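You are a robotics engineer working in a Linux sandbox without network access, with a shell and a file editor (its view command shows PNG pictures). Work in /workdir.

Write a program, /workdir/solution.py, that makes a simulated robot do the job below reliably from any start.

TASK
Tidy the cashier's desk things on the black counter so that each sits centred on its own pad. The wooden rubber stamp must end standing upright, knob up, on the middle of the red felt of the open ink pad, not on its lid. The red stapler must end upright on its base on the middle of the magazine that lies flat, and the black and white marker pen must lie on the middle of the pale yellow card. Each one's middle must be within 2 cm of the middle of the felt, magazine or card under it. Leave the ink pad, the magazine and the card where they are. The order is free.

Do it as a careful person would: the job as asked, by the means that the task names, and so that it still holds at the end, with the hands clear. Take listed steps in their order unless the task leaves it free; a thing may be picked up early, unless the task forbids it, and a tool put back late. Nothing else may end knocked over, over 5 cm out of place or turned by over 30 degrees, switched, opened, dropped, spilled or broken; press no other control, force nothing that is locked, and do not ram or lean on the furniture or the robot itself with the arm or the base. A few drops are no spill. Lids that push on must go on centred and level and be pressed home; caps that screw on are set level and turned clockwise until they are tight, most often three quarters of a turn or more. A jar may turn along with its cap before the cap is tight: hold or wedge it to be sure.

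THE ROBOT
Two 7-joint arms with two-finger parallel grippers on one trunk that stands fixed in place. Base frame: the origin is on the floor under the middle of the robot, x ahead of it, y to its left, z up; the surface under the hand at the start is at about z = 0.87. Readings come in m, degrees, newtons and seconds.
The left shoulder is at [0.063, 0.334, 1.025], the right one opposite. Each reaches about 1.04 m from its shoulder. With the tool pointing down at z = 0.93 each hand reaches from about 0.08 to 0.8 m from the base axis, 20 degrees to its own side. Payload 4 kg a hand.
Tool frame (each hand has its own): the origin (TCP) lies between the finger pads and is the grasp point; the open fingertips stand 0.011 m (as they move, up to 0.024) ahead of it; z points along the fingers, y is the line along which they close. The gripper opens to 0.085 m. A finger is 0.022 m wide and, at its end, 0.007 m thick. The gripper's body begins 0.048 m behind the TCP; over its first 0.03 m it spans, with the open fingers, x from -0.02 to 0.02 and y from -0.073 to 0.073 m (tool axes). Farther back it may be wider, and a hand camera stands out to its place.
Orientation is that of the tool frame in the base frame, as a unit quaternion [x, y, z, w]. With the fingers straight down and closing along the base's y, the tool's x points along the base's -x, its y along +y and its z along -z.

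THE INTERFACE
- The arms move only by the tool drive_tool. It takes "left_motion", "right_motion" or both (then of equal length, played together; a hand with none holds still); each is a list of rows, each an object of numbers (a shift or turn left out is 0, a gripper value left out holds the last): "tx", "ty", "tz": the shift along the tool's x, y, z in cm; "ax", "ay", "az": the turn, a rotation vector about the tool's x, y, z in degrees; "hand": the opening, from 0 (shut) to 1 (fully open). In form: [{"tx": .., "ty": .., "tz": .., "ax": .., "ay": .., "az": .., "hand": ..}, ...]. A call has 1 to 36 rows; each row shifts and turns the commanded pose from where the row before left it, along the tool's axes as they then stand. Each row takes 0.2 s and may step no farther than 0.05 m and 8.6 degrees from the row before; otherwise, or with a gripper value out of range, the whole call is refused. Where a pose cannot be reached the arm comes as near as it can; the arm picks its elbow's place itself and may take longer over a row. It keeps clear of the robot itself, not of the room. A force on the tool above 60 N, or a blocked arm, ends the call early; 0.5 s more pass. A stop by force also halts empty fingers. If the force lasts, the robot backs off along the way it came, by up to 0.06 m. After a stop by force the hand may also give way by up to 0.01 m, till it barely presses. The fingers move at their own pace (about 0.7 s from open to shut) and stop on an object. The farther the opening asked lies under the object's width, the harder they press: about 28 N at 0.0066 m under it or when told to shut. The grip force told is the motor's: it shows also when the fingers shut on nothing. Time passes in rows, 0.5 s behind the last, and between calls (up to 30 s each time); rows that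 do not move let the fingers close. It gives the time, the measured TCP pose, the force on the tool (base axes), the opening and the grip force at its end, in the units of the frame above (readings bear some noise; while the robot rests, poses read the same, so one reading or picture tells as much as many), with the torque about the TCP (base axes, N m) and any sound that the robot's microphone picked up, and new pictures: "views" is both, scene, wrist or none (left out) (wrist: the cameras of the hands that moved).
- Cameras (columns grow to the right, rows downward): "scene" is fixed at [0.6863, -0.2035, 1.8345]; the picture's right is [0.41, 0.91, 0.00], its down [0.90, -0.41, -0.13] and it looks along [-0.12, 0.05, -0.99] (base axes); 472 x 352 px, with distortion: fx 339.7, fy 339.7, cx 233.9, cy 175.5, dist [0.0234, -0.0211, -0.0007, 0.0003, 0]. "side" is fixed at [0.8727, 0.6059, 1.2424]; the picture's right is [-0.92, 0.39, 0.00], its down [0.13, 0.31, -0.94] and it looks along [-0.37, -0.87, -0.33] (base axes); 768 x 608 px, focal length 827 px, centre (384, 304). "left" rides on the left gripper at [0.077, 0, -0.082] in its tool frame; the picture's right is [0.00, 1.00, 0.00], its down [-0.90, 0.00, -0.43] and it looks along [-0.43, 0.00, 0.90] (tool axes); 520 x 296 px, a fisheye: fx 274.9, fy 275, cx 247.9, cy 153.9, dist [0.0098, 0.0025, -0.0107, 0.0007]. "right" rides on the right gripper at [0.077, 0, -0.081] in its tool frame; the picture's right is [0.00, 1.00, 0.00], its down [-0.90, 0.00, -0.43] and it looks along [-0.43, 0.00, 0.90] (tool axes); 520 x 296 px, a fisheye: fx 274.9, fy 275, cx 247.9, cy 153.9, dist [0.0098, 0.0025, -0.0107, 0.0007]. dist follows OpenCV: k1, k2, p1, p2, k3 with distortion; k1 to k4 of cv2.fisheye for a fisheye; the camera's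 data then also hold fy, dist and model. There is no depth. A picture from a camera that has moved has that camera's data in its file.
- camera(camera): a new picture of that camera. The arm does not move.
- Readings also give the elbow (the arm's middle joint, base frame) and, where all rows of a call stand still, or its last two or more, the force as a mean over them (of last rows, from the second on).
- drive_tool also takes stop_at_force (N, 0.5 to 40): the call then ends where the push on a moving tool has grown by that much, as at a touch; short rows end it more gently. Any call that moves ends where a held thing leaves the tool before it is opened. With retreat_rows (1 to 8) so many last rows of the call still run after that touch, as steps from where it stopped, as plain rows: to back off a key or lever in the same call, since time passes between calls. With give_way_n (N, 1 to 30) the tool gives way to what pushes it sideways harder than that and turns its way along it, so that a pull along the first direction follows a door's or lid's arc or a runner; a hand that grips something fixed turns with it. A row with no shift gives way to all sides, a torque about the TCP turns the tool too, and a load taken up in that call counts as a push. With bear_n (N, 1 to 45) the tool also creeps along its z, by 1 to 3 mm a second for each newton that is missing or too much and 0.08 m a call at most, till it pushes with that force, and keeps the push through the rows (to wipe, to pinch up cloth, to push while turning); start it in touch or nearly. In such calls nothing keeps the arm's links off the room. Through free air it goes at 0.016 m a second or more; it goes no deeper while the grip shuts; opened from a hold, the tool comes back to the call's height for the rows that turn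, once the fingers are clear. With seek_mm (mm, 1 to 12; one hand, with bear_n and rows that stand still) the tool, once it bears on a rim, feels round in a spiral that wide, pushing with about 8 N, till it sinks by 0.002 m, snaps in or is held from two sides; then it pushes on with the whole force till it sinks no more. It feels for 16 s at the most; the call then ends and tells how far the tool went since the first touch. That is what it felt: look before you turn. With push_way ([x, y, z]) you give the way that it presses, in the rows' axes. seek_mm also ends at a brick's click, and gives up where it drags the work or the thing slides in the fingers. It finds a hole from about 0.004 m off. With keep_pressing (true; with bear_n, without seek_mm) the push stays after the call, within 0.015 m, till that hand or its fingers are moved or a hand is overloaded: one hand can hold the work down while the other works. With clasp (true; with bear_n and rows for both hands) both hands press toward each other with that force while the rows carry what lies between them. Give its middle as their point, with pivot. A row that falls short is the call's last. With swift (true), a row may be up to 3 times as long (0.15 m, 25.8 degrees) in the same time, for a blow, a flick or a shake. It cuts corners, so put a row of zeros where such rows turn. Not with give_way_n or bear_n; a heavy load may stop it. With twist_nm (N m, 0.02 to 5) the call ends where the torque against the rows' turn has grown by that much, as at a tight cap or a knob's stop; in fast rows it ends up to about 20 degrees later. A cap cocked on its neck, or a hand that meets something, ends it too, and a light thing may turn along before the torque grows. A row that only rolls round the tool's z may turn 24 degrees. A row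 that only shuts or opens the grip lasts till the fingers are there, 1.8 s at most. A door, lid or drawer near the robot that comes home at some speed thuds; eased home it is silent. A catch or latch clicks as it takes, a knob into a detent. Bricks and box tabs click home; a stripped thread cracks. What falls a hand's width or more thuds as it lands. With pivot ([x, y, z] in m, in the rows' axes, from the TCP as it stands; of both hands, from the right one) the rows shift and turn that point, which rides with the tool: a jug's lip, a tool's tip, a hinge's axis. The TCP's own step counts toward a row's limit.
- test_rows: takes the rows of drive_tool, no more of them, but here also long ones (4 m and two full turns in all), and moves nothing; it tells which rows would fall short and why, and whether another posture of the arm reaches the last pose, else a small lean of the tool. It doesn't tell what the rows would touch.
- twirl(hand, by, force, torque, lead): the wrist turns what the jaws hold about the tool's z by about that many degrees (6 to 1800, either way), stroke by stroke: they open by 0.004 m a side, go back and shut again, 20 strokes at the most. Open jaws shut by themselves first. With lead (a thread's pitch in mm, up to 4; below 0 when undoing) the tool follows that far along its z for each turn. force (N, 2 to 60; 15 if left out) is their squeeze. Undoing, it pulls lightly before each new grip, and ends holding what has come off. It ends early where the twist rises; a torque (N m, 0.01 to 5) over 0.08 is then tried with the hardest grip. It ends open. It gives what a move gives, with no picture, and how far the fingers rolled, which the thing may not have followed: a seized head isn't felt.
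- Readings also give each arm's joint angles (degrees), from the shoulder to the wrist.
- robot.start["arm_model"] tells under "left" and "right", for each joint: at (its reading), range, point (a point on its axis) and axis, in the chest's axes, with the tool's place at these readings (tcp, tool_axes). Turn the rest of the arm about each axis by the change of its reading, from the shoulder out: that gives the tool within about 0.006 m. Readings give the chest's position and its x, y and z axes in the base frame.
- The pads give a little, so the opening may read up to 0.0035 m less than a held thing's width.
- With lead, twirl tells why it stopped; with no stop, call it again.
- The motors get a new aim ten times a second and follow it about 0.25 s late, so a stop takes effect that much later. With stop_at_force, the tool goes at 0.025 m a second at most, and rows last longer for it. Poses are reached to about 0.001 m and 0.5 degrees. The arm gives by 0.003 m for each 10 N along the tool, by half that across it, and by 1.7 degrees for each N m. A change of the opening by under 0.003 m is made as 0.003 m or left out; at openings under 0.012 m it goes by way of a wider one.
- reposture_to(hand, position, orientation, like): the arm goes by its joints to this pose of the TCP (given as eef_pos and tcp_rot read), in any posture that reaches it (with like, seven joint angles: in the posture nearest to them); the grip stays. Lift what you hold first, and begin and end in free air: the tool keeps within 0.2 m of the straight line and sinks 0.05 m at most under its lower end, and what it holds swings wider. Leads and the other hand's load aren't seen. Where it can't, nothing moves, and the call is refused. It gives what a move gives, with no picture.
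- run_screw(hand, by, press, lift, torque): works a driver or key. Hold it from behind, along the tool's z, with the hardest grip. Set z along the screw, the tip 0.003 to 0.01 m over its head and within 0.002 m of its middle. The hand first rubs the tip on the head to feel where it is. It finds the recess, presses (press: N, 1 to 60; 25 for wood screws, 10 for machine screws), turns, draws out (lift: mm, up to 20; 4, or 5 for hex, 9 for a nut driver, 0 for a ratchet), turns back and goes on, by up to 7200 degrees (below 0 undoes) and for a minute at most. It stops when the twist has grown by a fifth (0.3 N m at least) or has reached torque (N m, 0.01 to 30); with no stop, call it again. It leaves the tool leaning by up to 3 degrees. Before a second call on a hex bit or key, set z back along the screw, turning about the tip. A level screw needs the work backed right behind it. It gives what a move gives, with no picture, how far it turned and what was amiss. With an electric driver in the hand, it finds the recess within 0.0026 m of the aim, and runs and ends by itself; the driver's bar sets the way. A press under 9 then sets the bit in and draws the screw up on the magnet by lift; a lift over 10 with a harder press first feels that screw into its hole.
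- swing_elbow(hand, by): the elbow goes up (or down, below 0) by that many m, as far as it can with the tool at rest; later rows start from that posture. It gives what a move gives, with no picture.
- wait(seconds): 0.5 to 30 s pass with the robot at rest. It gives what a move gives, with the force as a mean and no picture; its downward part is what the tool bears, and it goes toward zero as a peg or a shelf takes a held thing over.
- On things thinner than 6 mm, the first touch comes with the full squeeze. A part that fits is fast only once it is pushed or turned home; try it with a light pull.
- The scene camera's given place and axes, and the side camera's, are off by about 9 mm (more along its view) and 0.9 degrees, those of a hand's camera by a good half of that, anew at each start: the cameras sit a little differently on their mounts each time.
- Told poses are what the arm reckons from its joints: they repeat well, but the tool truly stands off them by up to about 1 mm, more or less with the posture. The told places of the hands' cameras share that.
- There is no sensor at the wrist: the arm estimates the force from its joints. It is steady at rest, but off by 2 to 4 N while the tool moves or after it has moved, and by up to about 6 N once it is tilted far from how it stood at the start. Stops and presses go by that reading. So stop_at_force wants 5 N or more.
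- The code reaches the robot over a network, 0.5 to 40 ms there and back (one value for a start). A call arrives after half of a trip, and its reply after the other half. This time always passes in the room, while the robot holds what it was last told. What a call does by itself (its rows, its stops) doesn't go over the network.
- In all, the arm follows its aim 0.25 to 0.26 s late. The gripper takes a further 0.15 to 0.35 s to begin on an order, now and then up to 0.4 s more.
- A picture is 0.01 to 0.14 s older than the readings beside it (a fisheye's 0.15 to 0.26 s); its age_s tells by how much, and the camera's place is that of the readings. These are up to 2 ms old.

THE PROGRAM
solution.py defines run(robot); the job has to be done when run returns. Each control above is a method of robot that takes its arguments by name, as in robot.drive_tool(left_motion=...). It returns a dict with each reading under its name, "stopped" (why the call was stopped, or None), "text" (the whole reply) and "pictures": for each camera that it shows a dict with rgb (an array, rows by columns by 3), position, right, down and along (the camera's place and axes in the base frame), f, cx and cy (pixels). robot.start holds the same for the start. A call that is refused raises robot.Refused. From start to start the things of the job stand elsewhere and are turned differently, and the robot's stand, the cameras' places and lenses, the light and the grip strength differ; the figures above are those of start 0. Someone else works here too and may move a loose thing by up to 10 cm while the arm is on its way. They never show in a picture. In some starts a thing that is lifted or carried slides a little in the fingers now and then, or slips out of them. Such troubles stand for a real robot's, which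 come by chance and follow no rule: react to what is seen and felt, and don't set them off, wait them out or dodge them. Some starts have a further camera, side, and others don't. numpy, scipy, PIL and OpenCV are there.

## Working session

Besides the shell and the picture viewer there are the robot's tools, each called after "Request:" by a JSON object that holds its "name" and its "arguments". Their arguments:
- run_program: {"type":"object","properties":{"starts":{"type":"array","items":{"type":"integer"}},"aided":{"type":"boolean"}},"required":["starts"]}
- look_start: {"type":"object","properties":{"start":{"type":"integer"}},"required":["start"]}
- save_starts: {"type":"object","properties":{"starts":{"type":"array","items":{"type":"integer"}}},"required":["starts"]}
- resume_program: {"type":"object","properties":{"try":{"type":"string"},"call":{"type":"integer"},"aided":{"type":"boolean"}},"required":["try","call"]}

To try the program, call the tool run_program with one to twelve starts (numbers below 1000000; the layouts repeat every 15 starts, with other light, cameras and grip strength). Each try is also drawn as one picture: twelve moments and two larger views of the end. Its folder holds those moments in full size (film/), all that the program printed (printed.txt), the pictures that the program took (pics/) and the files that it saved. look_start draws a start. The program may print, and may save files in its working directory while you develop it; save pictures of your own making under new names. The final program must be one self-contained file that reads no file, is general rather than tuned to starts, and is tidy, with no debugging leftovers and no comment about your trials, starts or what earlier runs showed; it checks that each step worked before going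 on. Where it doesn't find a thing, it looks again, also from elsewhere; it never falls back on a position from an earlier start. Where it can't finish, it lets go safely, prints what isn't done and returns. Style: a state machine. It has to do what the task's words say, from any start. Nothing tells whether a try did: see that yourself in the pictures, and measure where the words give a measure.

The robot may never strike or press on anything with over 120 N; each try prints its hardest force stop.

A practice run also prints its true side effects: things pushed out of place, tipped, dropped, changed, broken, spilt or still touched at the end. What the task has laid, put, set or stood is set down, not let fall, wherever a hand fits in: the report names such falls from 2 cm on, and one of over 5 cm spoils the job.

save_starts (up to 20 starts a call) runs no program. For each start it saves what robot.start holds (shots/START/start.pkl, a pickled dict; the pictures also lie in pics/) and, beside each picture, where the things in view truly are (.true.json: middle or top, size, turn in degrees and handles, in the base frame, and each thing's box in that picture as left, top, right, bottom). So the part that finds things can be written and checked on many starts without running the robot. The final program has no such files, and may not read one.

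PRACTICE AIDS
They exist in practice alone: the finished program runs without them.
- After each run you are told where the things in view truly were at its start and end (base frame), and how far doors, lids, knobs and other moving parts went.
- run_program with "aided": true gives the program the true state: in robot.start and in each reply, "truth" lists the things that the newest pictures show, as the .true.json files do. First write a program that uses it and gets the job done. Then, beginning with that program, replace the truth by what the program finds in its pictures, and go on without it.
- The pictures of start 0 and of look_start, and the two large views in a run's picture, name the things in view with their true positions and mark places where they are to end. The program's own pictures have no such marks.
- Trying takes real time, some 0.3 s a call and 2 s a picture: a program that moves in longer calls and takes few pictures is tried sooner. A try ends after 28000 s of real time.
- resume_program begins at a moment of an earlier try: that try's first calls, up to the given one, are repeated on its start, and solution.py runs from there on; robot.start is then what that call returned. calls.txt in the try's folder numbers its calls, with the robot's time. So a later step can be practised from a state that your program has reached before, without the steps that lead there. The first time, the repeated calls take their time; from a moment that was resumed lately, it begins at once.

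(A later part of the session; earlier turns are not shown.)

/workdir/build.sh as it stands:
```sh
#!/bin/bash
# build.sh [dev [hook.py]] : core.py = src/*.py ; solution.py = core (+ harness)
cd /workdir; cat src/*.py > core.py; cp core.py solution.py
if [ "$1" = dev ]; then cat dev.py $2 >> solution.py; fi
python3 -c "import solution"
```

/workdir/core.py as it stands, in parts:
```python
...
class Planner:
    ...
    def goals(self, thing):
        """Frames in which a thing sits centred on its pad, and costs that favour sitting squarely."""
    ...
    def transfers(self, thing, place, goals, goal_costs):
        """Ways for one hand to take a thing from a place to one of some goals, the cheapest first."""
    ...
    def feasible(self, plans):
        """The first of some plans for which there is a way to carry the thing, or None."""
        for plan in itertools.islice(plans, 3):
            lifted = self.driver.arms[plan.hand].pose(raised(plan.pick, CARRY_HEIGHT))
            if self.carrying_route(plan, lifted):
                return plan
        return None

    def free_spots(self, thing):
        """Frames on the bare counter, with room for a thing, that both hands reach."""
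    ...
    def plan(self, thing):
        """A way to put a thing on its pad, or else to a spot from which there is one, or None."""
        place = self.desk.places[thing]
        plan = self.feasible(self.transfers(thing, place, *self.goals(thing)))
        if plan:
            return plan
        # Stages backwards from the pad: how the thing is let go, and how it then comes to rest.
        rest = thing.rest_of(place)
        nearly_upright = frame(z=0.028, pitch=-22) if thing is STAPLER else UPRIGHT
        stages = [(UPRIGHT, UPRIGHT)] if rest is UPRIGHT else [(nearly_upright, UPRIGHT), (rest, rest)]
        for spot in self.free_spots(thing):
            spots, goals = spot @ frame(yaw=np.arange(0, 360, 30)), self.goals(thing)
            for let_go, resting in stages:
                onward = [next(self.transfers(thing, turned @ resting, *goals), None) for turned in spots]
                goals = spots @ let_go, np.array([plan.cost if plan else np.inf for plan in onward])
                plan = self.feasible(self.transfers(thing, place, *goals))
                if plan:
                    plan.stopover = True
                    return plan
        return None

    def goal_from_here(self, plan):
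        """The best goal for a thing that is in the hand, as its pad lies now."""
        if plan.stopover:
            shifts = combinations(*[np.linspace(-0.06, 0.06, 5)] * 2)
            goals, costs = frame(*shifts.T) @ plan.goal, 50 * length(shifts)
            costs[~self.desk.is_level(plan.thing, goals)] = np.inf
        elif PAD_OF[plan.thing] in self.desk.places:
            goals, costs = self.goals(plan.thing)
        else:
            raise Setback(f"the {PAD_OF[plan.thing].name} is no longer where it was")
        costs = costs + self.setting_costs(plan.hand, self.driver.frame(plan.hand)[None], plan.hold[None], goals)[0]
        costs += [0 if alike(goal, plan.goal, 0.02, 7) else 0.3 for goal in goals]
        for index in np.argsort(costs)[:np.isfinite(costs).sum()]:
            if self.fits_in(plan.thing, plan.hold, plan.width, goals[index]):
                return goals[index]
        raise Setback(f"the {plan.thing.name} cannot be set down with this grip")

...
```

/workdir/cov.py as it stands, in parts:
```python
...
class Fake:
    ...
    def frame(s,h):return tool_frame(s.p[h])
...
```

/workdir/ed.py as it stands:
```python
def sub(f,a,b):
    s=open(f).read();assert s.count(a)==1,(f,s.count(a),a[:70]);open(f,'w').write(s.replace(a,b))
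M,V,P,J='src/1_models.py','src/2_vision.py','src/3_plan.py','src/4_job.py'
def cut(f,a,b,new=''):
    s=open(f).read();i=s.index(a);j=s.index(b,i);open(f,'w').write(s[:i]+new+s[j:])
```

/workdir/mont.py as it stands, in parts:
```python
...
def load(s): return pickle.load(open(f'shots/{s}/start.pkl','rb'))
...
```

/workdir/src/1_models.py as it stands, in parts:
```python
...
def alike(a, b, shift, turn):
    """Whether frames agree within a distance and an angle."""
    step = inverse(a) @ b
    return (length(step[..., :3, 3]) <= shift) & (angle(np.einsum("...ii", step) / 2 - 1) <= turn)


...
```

```bash
cd /workdir && for r in 016_start132 017_start135; do echo "## $r"; awk '/plan stapler/{on=1} /plan marker/{on=0} on' runs/$r/trace.txt | awk '/^==/{st=$2} /plan|!!/{print} /->/&&(st=="RELEASE"||st=="LIFT"||st=="GRIP"){print st,$0} /->/&&st=="SET_DOWN"{last=$0} /== RELEASE/{print "SET",last}' | sed -E 's/ J [-0-9 ]+\|/ |/' | cut -c1-165; done
```

```text
## 016_start132
   plan stapler right pick 0.458 -0.374 0.907 -8.139 0.000 -0.000 gap 0.071 set 0.518 -0.138 0.907 90.000 0.000 -0.000 cost 9.26 stop True cpu 2.6
   plan stapler right pick 0.458 -0.374 0.907 -8.139 0.000 -0.000 gap 0.071 set 0.518 -0.138 0.907 90.000 0.000 -0.000 cost 8.77 stop True cpu 2.9
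GRIP    r 4 -> 0.4573 -0.3741 0.9878 -8 0 -0 gap 0.0713 F -1.7 0.1 -0.2 | [0.515, -0.387, 0.889] y172.0 t91 foot 0.869 
GRIP    r 8 -> 0.4583 -0.3739 0.9572 -8 0 -0 gap 0.0713 F -1.5 -0.1 1.5 | [0.515, -0.387, 0.889] y172.0 t91 foot 0.869 
GRIP    r 12 -> 0.4580 -0.3738 0.9065 -8 -0 0 gap 0.0713 F -2.0 1.1 -0.1 | [0.515, -0.387, 0.889] y172.0 t91 foot 0.869 
GRIP    r 4 -> 0.4580 -0.3736 0.9068 -8 -0 0 gap 0.0477 F -1.1 -0.2 -0.4 | [0.515, -0.389, 0.889] y173.0 t91 foot 0.869 
LIFT    r 5 -> 0.4586 -0.3736 0.9423 -8 -0 0 gap 0.0477 F -1.8 1.9 -2.0 | [0.516, -0.389, 0.923] y172.0 t91 foot 0.903 
SET    r 17 -> 0.5177 -0.1383 0.9069 90 -0 0 gap 0.0477 F -0.6 -0.7 2.6 | [0.525, -0.079, 0.889] y-90.0 t91 foot 0.869 
RELEASE    r 4 -> 0.5174 -0.1383 0.9060 90 0 0 gap 0.0620 F -2.1 0.7 2.3 | [0.525, -0.079, 0.889] y-90.0 t91 foot 0.869 
RELEASE    r 7 -> 0.5177 -0.1373 0.9865 90 0 0 gap 0.0620 F -2.0 1.4 2.3 | [0.525, -0.079, 0.889] y-90.0 t91 foot 0.869 
   plan stapler right pick 0.520 -0.138 0.907 90.570 0.000 -0.000 gap 0.071 set 0.518 -0.138 0.907 90.000 0.000 -0.000 cost 8.55 stop True cpu 4.6
   plan stapler right pick 0.520 -0.138 0.907 90.570 0.000 -0.000 gap 0.071 set 0.518 -0.138 0.907 90.000 0.000 -0.000 cost 8.53 stop True cpu 5.4
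GRIP    r 4 -> 0.5209 -0.1387 0.9869 90 0 -0 gap 0.0707 F -3.3 0.6 0.5 | [0.525, -0.079, 0.889] y-90.0 t91 foot 0.869 
GRIP    r 8 -> 0.5204 -0.1376 0.9567 91 -0 -0 gap 0.0707 F -0.6 0.2 0.3 | [0.525, -0.079, 0.889] y-90.0 t91 foot 0.869 
GRIP    r 12 -> 0.5201 -0.1379 0.9066 91 -0 -0 gap 0.0707 F -1.4 0.3 -0.2 | [0.525, -0.079, 0.889] y-90.0 t91 foot 0.869 
GRIP    r 4 -> 0.5198 -0.1380 0.9068 91 0 -0 gap 0.0477 F -0.1 0.6 0.2 | [0.526, -0.079, 0.889] y-89.0 t91 foot 0.869 
LIFT    r 5 -> 0.5204 -0.1378 0.9427 91 0 -0 gap 0.0477 F -0.9 -0.6 -0.6 | [0.527, -0.079, 0.924] y-89.0 t91 foot 0.903 
SET    r 17 -> 0.5185 -0.1380 0.9068 90 -0 -0 gap 0.0477 F -2.3 -0.6 2.2 | [0.526, -0.079, 0.889] y-90.0 t91 foot 0.869 
RELEASE    r 4 -> 0.5181 -0.1379 0.9061 90 0 -0 gap 0.0620 F -2.5 -0.6 1.3 | [0.526, -0.079, 0.889] y-90.0 t91 foot 0.869 
RELEASE    r 7 -> 0.5173 -0.1376 0.9860 90 0 -0 gap 0.0620 F -1.1 -0.6 -0.5 | [0.526, -0.079, 0.889] y-90.0 t91 foot 0.869 
   plan stapler right pick 0.522 -0.139 0.907 -89.230 0.000 -0.000 gap 0.071 set 0.518 -0.138 0.907 -90.000 0.000 -0.000 cost 9.02 stop True cpu 4.8
   plan stapler right pick 0.522 -0.137 0.907 -89.632 0.000 -0.000 gap 0.071 set 0.518 -0.138 0.907 -90.000 0.000 -0.000 cost 8.53 stop True cpu 4.9
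GRIP    r 4 -> 0.5224 -0.1387 0.9872 -89 0 0 gap 0.0707 F -0.2 0.2 0.3 | [0.526, -0.079, 0.889] y-90.0 t91 foot 0.869 
GRIP    r 8 -> 0.5221 -0.1378 0.9568 -89 0 -0 gap 0.0707 F -3.0 1.5 2.2 | [0.526, -0.079, 0.889] y-90.0 t91 foot 0.869 
GRIP    r 12 -> 0.5206 -0.1376 0.9066 -90 -0 -0 gap 0.0707 F -1.3 2.2 1.0 | [0.526, -0.079, 0.889] y-90.0 t91 foot 0.869 
GRIP    r 4 -> 0.5206 -0.1378 0.9071 -90 -0 -0 gap 0.0477 F -0.6 2.8 1.4 | [0.527, -0.078, 0.889] y-89.0 t92 foot 0.869 
LIFT    r 5 -> 0.5208 -0.1379 0.9435 -90 -0 -0 gap 0.0471 F -1.6 -0.5 -1.3 | [0.528, -0.078, 0.924] y-89.0 t91 foot 0.903 
SET    r 17 -> 0.5177 -0.1377 0.9070 -90 0 -0 gap 0.0471 F -2.8 -1.3 4.2 | [0.525, -0.078, 0.889] y-90.0 t92 foot 0.869 
RELEASE    r 4 -> 0.5175 -0.1379 0.9072 -90 0 -0 gap 0.0617 F -1.3 -0.6 1.1 | [0.525, -0.078, 0.889] y-90.0 t91 foot 0.869 
RELEASE    r 7 -> 0.5184 -0.1379 0.9859 -90 0 -0 gap 0.0617 F -2.4 -0.4 0.5 | [0.525, -0.078, 0.889] y-90.0 t91 foot 0.869 
   plan stapler left pick 0.520 -0.132 0.907 -89.636 -10.000 -0.000 gap 0.071 set 0.518 -0.135 0.907 -90.000 -10.000 -0.000 cost 9.15 stop True cpu 4.7
   plan stapler left pick 0.520 -0.134 0.907 -89.479 -10.000 -0.000 gap 0.071 set 0.518 -0.135 0.907 -90.000 -10.000 -0.000 cost 8.66 stop True cpu 5.3
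GRIP    l 4 -> 0.5201 -0.1182 0.9874 -90 -10 -0 gap 0.0713 F -0.6 -0.2 0.3 | [0.525, -0.078, 0.889] y-90.0 t91 foot 0.869 
GRIP    l 8 -> 0.5205 -0.1253 0.9552 -90 -10 -0 gap 0.0713 F -0.8 -0.2 0.5 | [0.525, -0.078, 0.889] y-90.0 t91 foot 0.869 
GRIP    l 12 -> 0.5206 -0.1341 0.9068 -90 -10 -0 gap 0.0713 F 0.3 0.0 -0.3 | [0.525, -0.078, 0.889] y-90.0 t91 foot 0.869 
GRIP    l 4 -> 0.5208 -0.1341 0.9072 -89 -10 -0 gap 0.0471 F -2.5 -1.5 0.0 | [0.527, -0.077, 0.889] y-89.0 t91 foot 0.869 
LIFT    l 5 -> 0.5204 -0.1346 0.9421 -89 -10 -0 gap 0.0471 F 0.1 0.2 -3.3 | [0.527, -0.078, 0.923] y-89.0 t91 foot 0.903 
SET    l 17 -> 0.5185 -0.1349 0.9072 -90 -10 0 gap 0.0471 F 0.0 -0.7 2.4 | [0.526, -0.078, 0.889] y-89.0 t92 foot 0.869 
RELEASE    l 4 -> 0.5185 -0.1348 0.9073 -90 -10 0 gap 0.0617 F 0.4 -1.0 0.2 | [0.526, -0.078, 0.889] y-90.0 t91 foot 0.869 
RELEASE    l 7 -> 0.5176 -0.1209 0.9841 -90 -10 0 gap 0.0617 F -0.7 -0.4 -0.7 | [0.526, -0.078, 0.889] y-90.0 t91 foot 0.869 
   plan stapler right pick 0.510 -0.155 0.901 86.915 -50.000 -0.000 gap 0.071 set 0.495 -0.119 0.945 -22.117 13.933 72.803 cost 7.22 stop True cpu 5.1
   plan stapler right pick 0.512 -0.153 0.901 87.434 -50.000 -0.000 gap 0.071 set 0.495 -0.119 0.945 -22.117 13.933 72.803 cost 6.75 stop True cpu 5.7
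GRIP    r 4 -> 0.5066 -0.2151 0.9517 87 -50 0 gap 0.0713 F -3.9 2.1 2.7 | [0.519, -0.081, 0.889] y-93.0 t91 foot 0.869 
GRIP    r 4 -> 0.5082 -0.2025 0.9423 87 -50 -0 gap 0.0713 F -3.4 2.1 2.3 | [0.519, -0.081, 0.889] y-93.0 t91 foot 0.869 
GRIP    r 4 -> 0.5101 -0.1911 0.9330 88 -50 -0 gap 0.0713 F -4.1 3.1 1.8 | [0.519, -0.081, 0.889] y-93.0 t91 foot 0.869 
GRIP    r 4 -> 0.5105 -0.1782 0.9230 88 -50 -0 gap 0.0713 F -4.1 -0.1 2.4 | [0.519, -0.081, 0.889] y-93.0 t91 foot 0.869 
GRIP    r 4 -> 0.5117 -0.1642 0.9104 88 -50 -0 gap 0.0713 F -3.1 0.9 3.4 | [0.519, -0.081, 0.889] y-93.0 t91 foot 0.869 
GRIP    r 4 -> 0.5121 -0.1517 0.9000 88 -50 -0 gap 0.0713 F -2.3 1.8 0.0 | [0.519, -0.081, 0.889] y-93.0 t91 foot 0.869 
GRIP    r 4 -> 0.5122 -0.1522 0.9005 87 -50 0 gap 0.0465 F -2.6 0.2 0.6 | [0.523, -0.08, 0.889] y-93.0 t91 foot 0.869 
LIFT    r 4 -> 0.5123 -0.1522 0.9319 87 -50 0 gap 0.0465 F -2.7 2.4 -2.2 | [0.523, -0.081, 0.92] y-93.0 t91 foot 0.9 
LIFT    r 1 -> 0.5123 -0.1523 0.9354 87 -50 0 gap 0.0465 F -3.5 1.8 -1.1 | [0.523, -0.081, 0.923] y-93.0 t91 foot 0.903 
SET    r 4 -> 0.4954 -0.1193 0.9465 -22 14 73 gap 0.0459 F -4.8 0.1 2.5 | [0.544, -0.076, 0.913] y-149.0 t22 foot 0.869 stopped in row 4 (right hand): the force on t
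RELEASE    r 4 -> 0.4959 -0.1189 0.9467 -22 14 73 gap 0.0608 F -5.3 2.5 2.1 | [0.543, -0.079, 0.91] y-149.0 t19 foot 0.87 
RELEASE    r 4 -> 0.4820 -0.1617 0.9602 -22 14 73 gap 0.0605 F -4.2 2.7 1.2 | [0.537, -0.094, 0.886] y-137.0 t0 foot 0.87 
RELEASE    r 3 -> 0.4721 -0.1924 0.9700 -22 14 73 gap 0.0605 F -4.5 1.2 1.6 | [0.537, -0.094, 0.886] y-137.0 t0 foot 0.87 
   plan stapler left pick 0.531 -0.098 0.925 43.397 -16.000 -0.000 gap 0.062 set 0.724 0.080 0.932 0.036 -16.000 -0.000 cost 1.23 stop False cpu 0.2
   plan stapler left pick 0.531 -0.100 0.925 42.643 -16.000 -0.000 gap 0.062 set 0.724 0.080 0.932 0.036 -16.000 -0.000 cost 0.77 stop False cpu 0.6
GRIP    l 4 -> 0.5156 -0.1126 1.0033 43 -16 0 gap 0.0617 F 0.0 -0.4 0.4 | [0.537, -0.094, 0.886] y-137.0 t0 foot 0.87 
GRIP    l 8 -> 0.5215 -0.1097 0.9729 43 -16 -0 gap 0.0617 F -1.0 -0.4 1.0 | [0.537, -0.094, 0.886] y-137.0 t0 foot 0.87 
GRIP    l 12 -> 0.5314 -0.0986 0.9253 42 -16 0 gap 0.0617 F 0.1 -0.3 0.5 | [0.537, -0.094, 0.886] y-137.0 t0 foot 0.87 
GRIP    l 4 -> 0.5313 -0.0990 0.9255 43 -16 0 gap 0.0357 F -0.1 -0.7 0.7 | [0.537, -0.094, 0.886] y-137.0 t0 foot 0.87 
LIFT    l 5 -> 0.5312 -0.0993 0.9605 42 -16 0 gap 0.0357 F -0.7 -0.3 -2.4 | [0.536, -0.094, 0.921] y-137.0 t0 foot 0.905 
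SET    l 17 -> 0.7244 0.0800 0.9328 -0 -16 -0 gap 0.0357 F 0.9 0.7 2.2 | [0.732, 0.08, 0.893] y-180.0 t0 foot 0.877 
RELEASE    l 4 -> 0.7242 0.0798 0.9327 0 -16 -0 gap 0.0496 F -0.7 0.0 -0.4 | [0.731, 0.08, 0.893] y-180.0 t0 foot 0.877 
RELEASE    l 7 -> 0.7023 0.0800 1.0071 -0 -16 0 gap 0.0496 F -0.3 -0.8 0.6 | [0.731, 0.08, 0.893] y-180.0 t0 foot 0.877 
## 017_start135
   plan stapler right pick 0.658 -0.059 0.907 114.846 -50.000 -10.000 gap 0.071 set 0.488 -0.142 0.945 217.883 13.933 72.803 cost 7.60 stop True cpu 2.8
   plan stapler right pick 0.658 -0.059 0.907 114.846 -50.000 -10.000 gap 0.071 set 0.488 -0.142 0.945 217.883 13.933 72.803 cost 7.10 stop True cpu 3.4
GRIP    r 4 -> 0.6704 -0.1198 0.9576 115 -50 -10 gap 0.0711 F 0.4 -1.2 1.2 | [0.635, 0.011, 0.896] y129.0 t91 foot 0.876 
GRIP    r 4 -> 0.6686 -0.1084 0.9485 115 -50 -10 gap 0.0711 F 1.5 -2.7 0.0 | [0.635, 0.011, 0.896] y129.0 t91 foot 0.876 
GRIP    r 4 -> 0.6664 -0.0966 0.9395 115 -50 -10 gap 0.0711 F -0.1 -4.1 0.7 | [0.635, 0.011, 0.896] y129.0 t91 foot 0.876 
GRIP    r 4 -> 0.6642 -0.0845 0.9285 115 -50 -10 gap 0.0711 F -0.4 -2.0 0.4 | [0.635, 0.011, 0.896] y129.0 t91 foot 0.876 
GRIP    r 4 -> 0.6609 -0.0704 0.9164 115 -50 -10 gap 0.0711 F 0.6 -2.2 -0.5 | [0.635, 0.011, 0.896] y129.0 t91 foot 0.876 
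GRIP    r 4 -> 0.6590 -0.0591 0.9083 115 -50 -10 gap 0.0720 F 1.2 -4.2 4.1 | [0.635, 0.012, 0.896] y129.0 t91 foot 0.876 
GRIP    r 4 -> 0.6587 -0.0578 0.9056 115 -50 -10 gap 0.0000 F 0.5 -2.0 0.4 | [0.648, 0.082, 0.896] y-165.0 t91 foot 0.876 stopped in row 2 (right hand): the held thi
   !! Setback('the fingers did not shut on the stapler')
   plan stapler right pick 0.700 0.077 0.913 -1.273 -20.000 -0.000 gap 0.071 set 0.638 -0.132 0.906 -90.000 -20.000 -0.000 cost 10.24 stop True cpu 3.3
   plan stapler right pick 0.700 0.080 0.913 1.043 -20.000 -0.000 gap 0.071 set 0.638 -0.132 0.906 -90.000 -20.000 -0.000 cost 9.79 stop True cpu 3.8
GRIP    r 4 -> 0.6709 0.0788 0.9886 -1 -20 0 gap 0.0711 F 1.3 1.1 -0.5 | [0.648, 0.082, 0.896] y-165.0 t91 foot 0.876 
GRIP    r 8 -> 0.6832 0.0791 0.9589 1 -20 -0 gap 0.0711 F 0.0 1.8 -1.7 | [0.648, 0.082, 0.896] y-165.0 t91 foot 0.876 
GRIP    r 12 -> 0.7005 0.0798 0.9133 1 -20 0 gap 0.0717 F 0.6 1.8 0.5 | [0.648, 0.082, 0.896] y-165.0 t91 foot 0.876 
GRIP    r 4 -> 0.7008 0.0794 0.9175 1 -20 1 gap 0.0411 F 1.3 0.9 3.9 | [0.645, 0.082, 0.896] y-178.0 t92 foot 0.876 
LIFT    r 5 -> 0.7003 0.0797 0.9442 1 -20 0 gap 0.0411 F 0.9 1.4 -3.9 | [0.645, 0.082, 0.922] y-178.0 t92 foot 0.902 
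SET    r 6 -> 0.6384 -0.1322 0.9117 -90 -20 0 gap 0.0411 F 1.1 1.5 -3.6 | [0.643, -0.076, 0.889] y91.0 t92 foot 0.869 stopped in row 5 (right hand): the force on the
RELEASE    r 4 -> 0.6390 -0.1318 0.9102 -90 -20 0 gap 0.0552 F 0.4 0.3 -1.3 | [0.648, -0.076, 0.889] y93.0 t91 foot 0.869 
RELEASE    r 7 -> 0.6385 -0.1220 0.9375 -90 -20 0 gap 0.0576 F 0.9 0.9 -2.7 | [0.649, -0.075, 0.889] y94.0 t91 foot 0.869 stopped in row 3 (right hand): the held thi
   plan stapler right pick 0.633 -0.147 0.901 83.363 -50.000 -0.000 gap 0.071 set 0.575 -0.119 0.945 -22.117 13.933 72.803 cost 7.55 stop True cpu 4.5
   plan stapler right pick 0.631 -0.147 0.901 80.139 -50.000 -0.000 gap 0.071 set 0.575 -0.119 0.945 -22.117 13.933 72.803 cost 7.13 stop True cpu 5.2
GRIP    r 4 -> 0.6253 -0.2080 0.9515 84 -50 0 gap 0.0708 F -0.2 -1.5 -0.5 | [0.649, -0.075, 0.889] y94.0 t91 foot 0.869 
GRIP    r 4 -> 0.6249 -0.1970 0.9423 82 -50 -0 gap 0.0708 F 0.7 -1.1 0.2 | [0.586, -0.077, 0.889] y105.0 t91 foot 0.869 
GRIP    r 4 -> 0.6242 -0.1855 0.9326 80 -50 0 gap 0.0708 F 0.1 -1.6 0.3 | [0.586, -0.077, 0.889] y105.0 t91 foot 0.869 
   !! Setback('the stapler is no longer where it was')
   plan stapler right pick 0.580 -0.152 0.901 90.311 -50.000 -0.000 gap 0.071 set 0.575 -0.119 0.945 -22.117 13.933 72.803 cost 7.57 stop True cpu 4.7
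   plan stapler right pick 0.581 -0.150 0.901 90.418 -50.000 -0.000 gap 0.071 set 0.575 -0.119 0.945 -22.117 13.933 72.803 cost 7.09 stop True cpu 5.0
GRIP    r 4 -> 0.5794 -0.2130 0.9517 90 -50 0 gap 0.0708 F 1.0 -1.3 -0.1 | [0.586, -0.077, 0.889] y105.0 t91 foot 0.869 
GRIP    r 4 -> 0.5796 -0.2010 0.9429 90 -50 0 gap 0.0708 F 1.2 -2.6 -1.1 | [0.586, -0.077, 0.889] y105.0 t91 foot 0.869 
GRIP    r 4 -> 0.5807 -0.1878 0.9337 91 -50 -0 gap 0.0708 F 1.6 -3.6 0.9 | [0.586, -0.077, 0.889] y105.0 t91 foot 0.869 
GRIP    r 4 -> 0.5807 -0.1761 0.9230 91 -50 -0 gap 0.0708 F 0.1 -2.1 1.0 | [0.586, -0.077, 0.889] y105.0 t91 foot 0.869 
GRIP    r 4 -> 0.5804 -0.1618 0.9103 91 -50 -0 gap 0.0708 F 1.0 -1.6 -0.4 | [0.586, -0.077, 0.889] y105.0 t91 foot 0.869 
GRIP    r 4 -> 0.5804 -0.1499 0.9000 90 -50 0 gap 0.0711 F 1.1 -3.3 1.0 | [0.584, -0.076, 0.889] y104.0 t91 foot 0.869 
GRIP    r 4 -> 0.5826 -0.1512 0.9027 91 -50 -0 gap 0.0405 F 1.5 -2.8 2.2 | [0.583, -0.071, 0.889] y95.0 t90 foot 0.87 
LIFT    r 4 -> 0.5807 -0.1507 0.9304 90 -50 0 gap 0.0393 F 0.5 -2.0 -2.9 | [0.585, -0.073, 0.903] y90.0 t88 foot 0.867 
LIFT    r 1 -> 0.5806 -0.1504 0.9335 90 -50 0 gap 0.0393 F 0.3 -0.9 -4.2 | [0.585, -0.074, 0.904] y90.0 t89 foot 0.867 
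SET    r 4 -> 0.5755 -0.1200 0.9568 -22 14 73 gap 0.0381 F 0.0 -2.2 -2.4 | [0.609, -0.051, 0.922] y62.0 t26 foot 0.874 stopped in row 4 (right hand): the force on th
RELEASE    r 4 -> 0.5754 -0.1197 0.9564 -22 14 73 gap 0.0561 F -2.2 -5.8 -0.1 | [0.606, -0.056, 0.915] y61.0 t26 foot 0.867 
RELEASE    r 4 -> 0.5611 -0.1628 0.9706 -22 14 73 gap 0.0615 F 1.1 -1.1 -1.2 | [0.592, -0.095, 0.886] y65.0 t0 foot 0.87 stopped in row 4 (right hand): the held thin
   plan stapler right pick 0.588 -0.095 0.925 64.129 -24.000 -0.000 gap 0.062 set 0.722 0.096 0.932 28.202 -24.000 -0.000 cost 1.69 stop False cpu 0.2
   plan stapler right pick 0.590 -0.096 0.925 64.984 -24.000 -0.000 gap 0.062 set 0.722 0.096 0.932 28.202 -24.000 -0.000 cost 1.22 stop False cpu 0.7
GRIP    r 4 -> 0.5751 -0.1249 0.9983 64 -24 -0 gap 0.0624 F 1.2 0.4 -0.7 | [0.592, -0.095, 0.886] y65.0 t0 foot 0.87 
GRIP    r 8 -> 0.5810 -0.1135 0.9699 65 -24 0 gap 0.0624 F 1.0 -0.5 -0.7 | [0.592, -0.095, 0.886] y65.0 t0 foot 0.87 
GRIP    r 12 -> 0.5900 -0.0955 0.9248 65 -24 0 gap 0.0624 F 0.1 -1.5 0.7 | [0.592, -0.095, 0.886] y65.0 t0 foot 0.87 
GRIP    r 4 -> 0.5900 -0.0959 0.9250 65 -24 0 gap 0.0351 F -0.6 -2.2 0.9 | [0.592, -0.095, 0.886] y65.0 t0 foot 0.87 
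LIFT    r 5 -> 0.5903 -0.0955 0.9606 65 -24 -0 gap 0.0351 F 2.3 -0.4 -4.6 | [0.592, -0.095, 0.922] y65.0 t0 foot 0.905 
SET    r 17 -> 0.7214 0.0948 0.9321 28 -24 0 gap 0.0351 F 1.2 0.0 -3.7 | [0.724, 0.095, 0.893] y28.0 t0 foot 0.877 stopped in row 17 (right hand): the force on the t
RELEASE    r 4 -> 0.7215 0.0948 0.9321 28 -24 0 gap 0.0489 F 0.7 0.7 -2.1 | [0.724, 0.095, 0.893] y28.0 t0 foot 0.877 
RELEASE    r 7 -> 0.6934 0.0796 1.0051 28 -24 0 gap 0.0489 F 2.5 1.1 -2.7 | [0.724, 0.095, 0.893] y28.0 t0 foot 0.877 
```

```bash
cd /workdir && python3 - <<'E'
from ed import *
cut(P,"        for spot in self.free_spots(thing):\n            spots, goals","    def goal_from_here",'''        spots = [spot @ frame(yaw=np.arange(0, 360, 30)) for spot in self.free_spots(thing)]
        aims = [self.goals(thing)] * len(spots)
        for let_go, resting in stages:
            for number, spot in enumerate(spots):
                onward = [None if alike(turned, place, 0.03, 15) else
                          next(self.transfers(thing, turned, *aims[number]), None) for turned in spot @ resting]
                aims[number] = spot @ let_go, np.array([plan.cost if plan else np.inf for plan in onward])
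                plan = self.feasible(self.transfers(thing, place, *aims[number]))
                if plan:
                    plan.stopover = True
                    return plan
        return None

''')
sub(P,"itertools.islice(plans, 3)","itertools.islice(plans, 8)")
E
./build.sh dev && (time python3 cov.py side 4 | grep -v "HIGH stop ok"; python3 - <<'E'
import pickle,collections
O=pickle.load(open('tmp/cov_side.pkl','rb'));print(collections.Counter(o[2] for o in O))
E
python3 cov.py toppled 4 | head -2)
```

```text
cpu max 23.117257365
Counter({'stop HIGH stop ok': 30, 'HIGH stop ok': 30})
Still running in the background as job /tmp/bash_jobs.1000/ddb8e5929429 (pid 6162).
real	6m39.402s
user	11m4.349s
sys	1m25.697s
```

```bash
cd /workdir; J=/tmp/bash_jobs.1000/ddb8e5929429; cat $J/rc $J/stdout $J/stderr; pgrep -af cov.py; sed -n '/    def feasible/,/    def goal_from_here/p' src/3_plan.py
```

```text
0
cpu max 23.117257365
Counter({'stop HIGH stop ok': 30, 'HIGH stop ok': 30})
stamp {'ok': 23, 'stop ok': 27, 'HIGH ok': 8, 'HIGH stop ok': 2}
cpu max 20.475353884

real	6m39.402s
user	11m4.349s
sys	1m25.697s
    def feasible(self, plans):
        """The first of some plans for which there is a way to carry the thing, or None."""
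        for plan in itertools.islice(plans, 8):
            lifted = self.driver.arms[plan.hand].pose(raised(plan.pick, CARRY_HEIGHT))
            if self.carrying_route(plan, lifted):
                return plan
        return None

    def free_spots(self, thing):
        """Frames on the bare counter, with room for a thing, that both hands reach."""
        spots = combinations(np.arange(0.42, 0.75, 0.04), np.arange(-0.28, 0.13, 0.04))
        spots = frame(*spots[np.argsort(length(spots - (0.56, -0.06)))].T, COUNTER_Z)
        free = self.desk.room(spots, np.array([[0, 0, 0, thing.radius + 0.015]]), (thing,)) > 0
        for pad, place in self.desk.others(*PAD_OF).items():
            free &= pad.distance(carried(inverse(place), spots[:, :3, 3])) > thing.radius
        chosen = []
        for spot in spots[free]:
            if not any(alike(spot, other, 0.07, 180) for other in chosen):
                chosen.append(spot)
        return chosen[:4]

    def plan(self, thing):
        """A way to put a thing on its pad, or else to a spot from which there is one, or None."""
        place = self.desk.places[thing]
        plan = self.feasible(self.transfers(thing, place, *self.goals(thing)))
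        if plan:
            return plan
        # Stages backwards from the pad: how the thing is let go, and how it then comes to rest.
        rest = thing.rest_of(place)
        nearly_upright = frame(z=0.028, pitch=-22) if thing is STAPLER else UPRIGHT
        stages = [(UPRIGHT, UPRIGHT)] if rest is UPRIGHT else [(nearly_upright, UPRIGHT), (rest, rest)]
        spots = [spot @ frame(yaw=np.arange(0, 360, 30)) for spot in self.free_spots(thing)]
        aims = [self.goals(thing)] * len(spots)
        for let_go, resting in stages:
            for number, spot in enumerate(spots):
                onward = [None if alike(turned, place, 0.03, 15) else
                          next(self.transfers(thing, turned, *aims[number]), None) for turned in spot @ resting]
                aims[number] = spot @ let_go, np.array([plan.cost if plan else np.inf for plan in onward])
                plan = self.feasible(self.transfers(thing, place, *aims[number]))
                if plan:
                    plan.stopover = True
                    return plan
        return None

    def goal_from_here(self, plan):
```

```bash
cd /workdir && ./build.sh && wc -l solution.py && grep -nE "truth|open\(|pickle|_hook|practice" solution.py; awk 'length>120{print FILENAME": "FNR": "length}' solution.py; python3 -m pyflakes solution.py 2>&1 | head; mkdir -p tmp/src_018 && cp src/*.py tmp/src_018/
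```

```text
1444 solution.py
python3.13: No module named pyflakes
```

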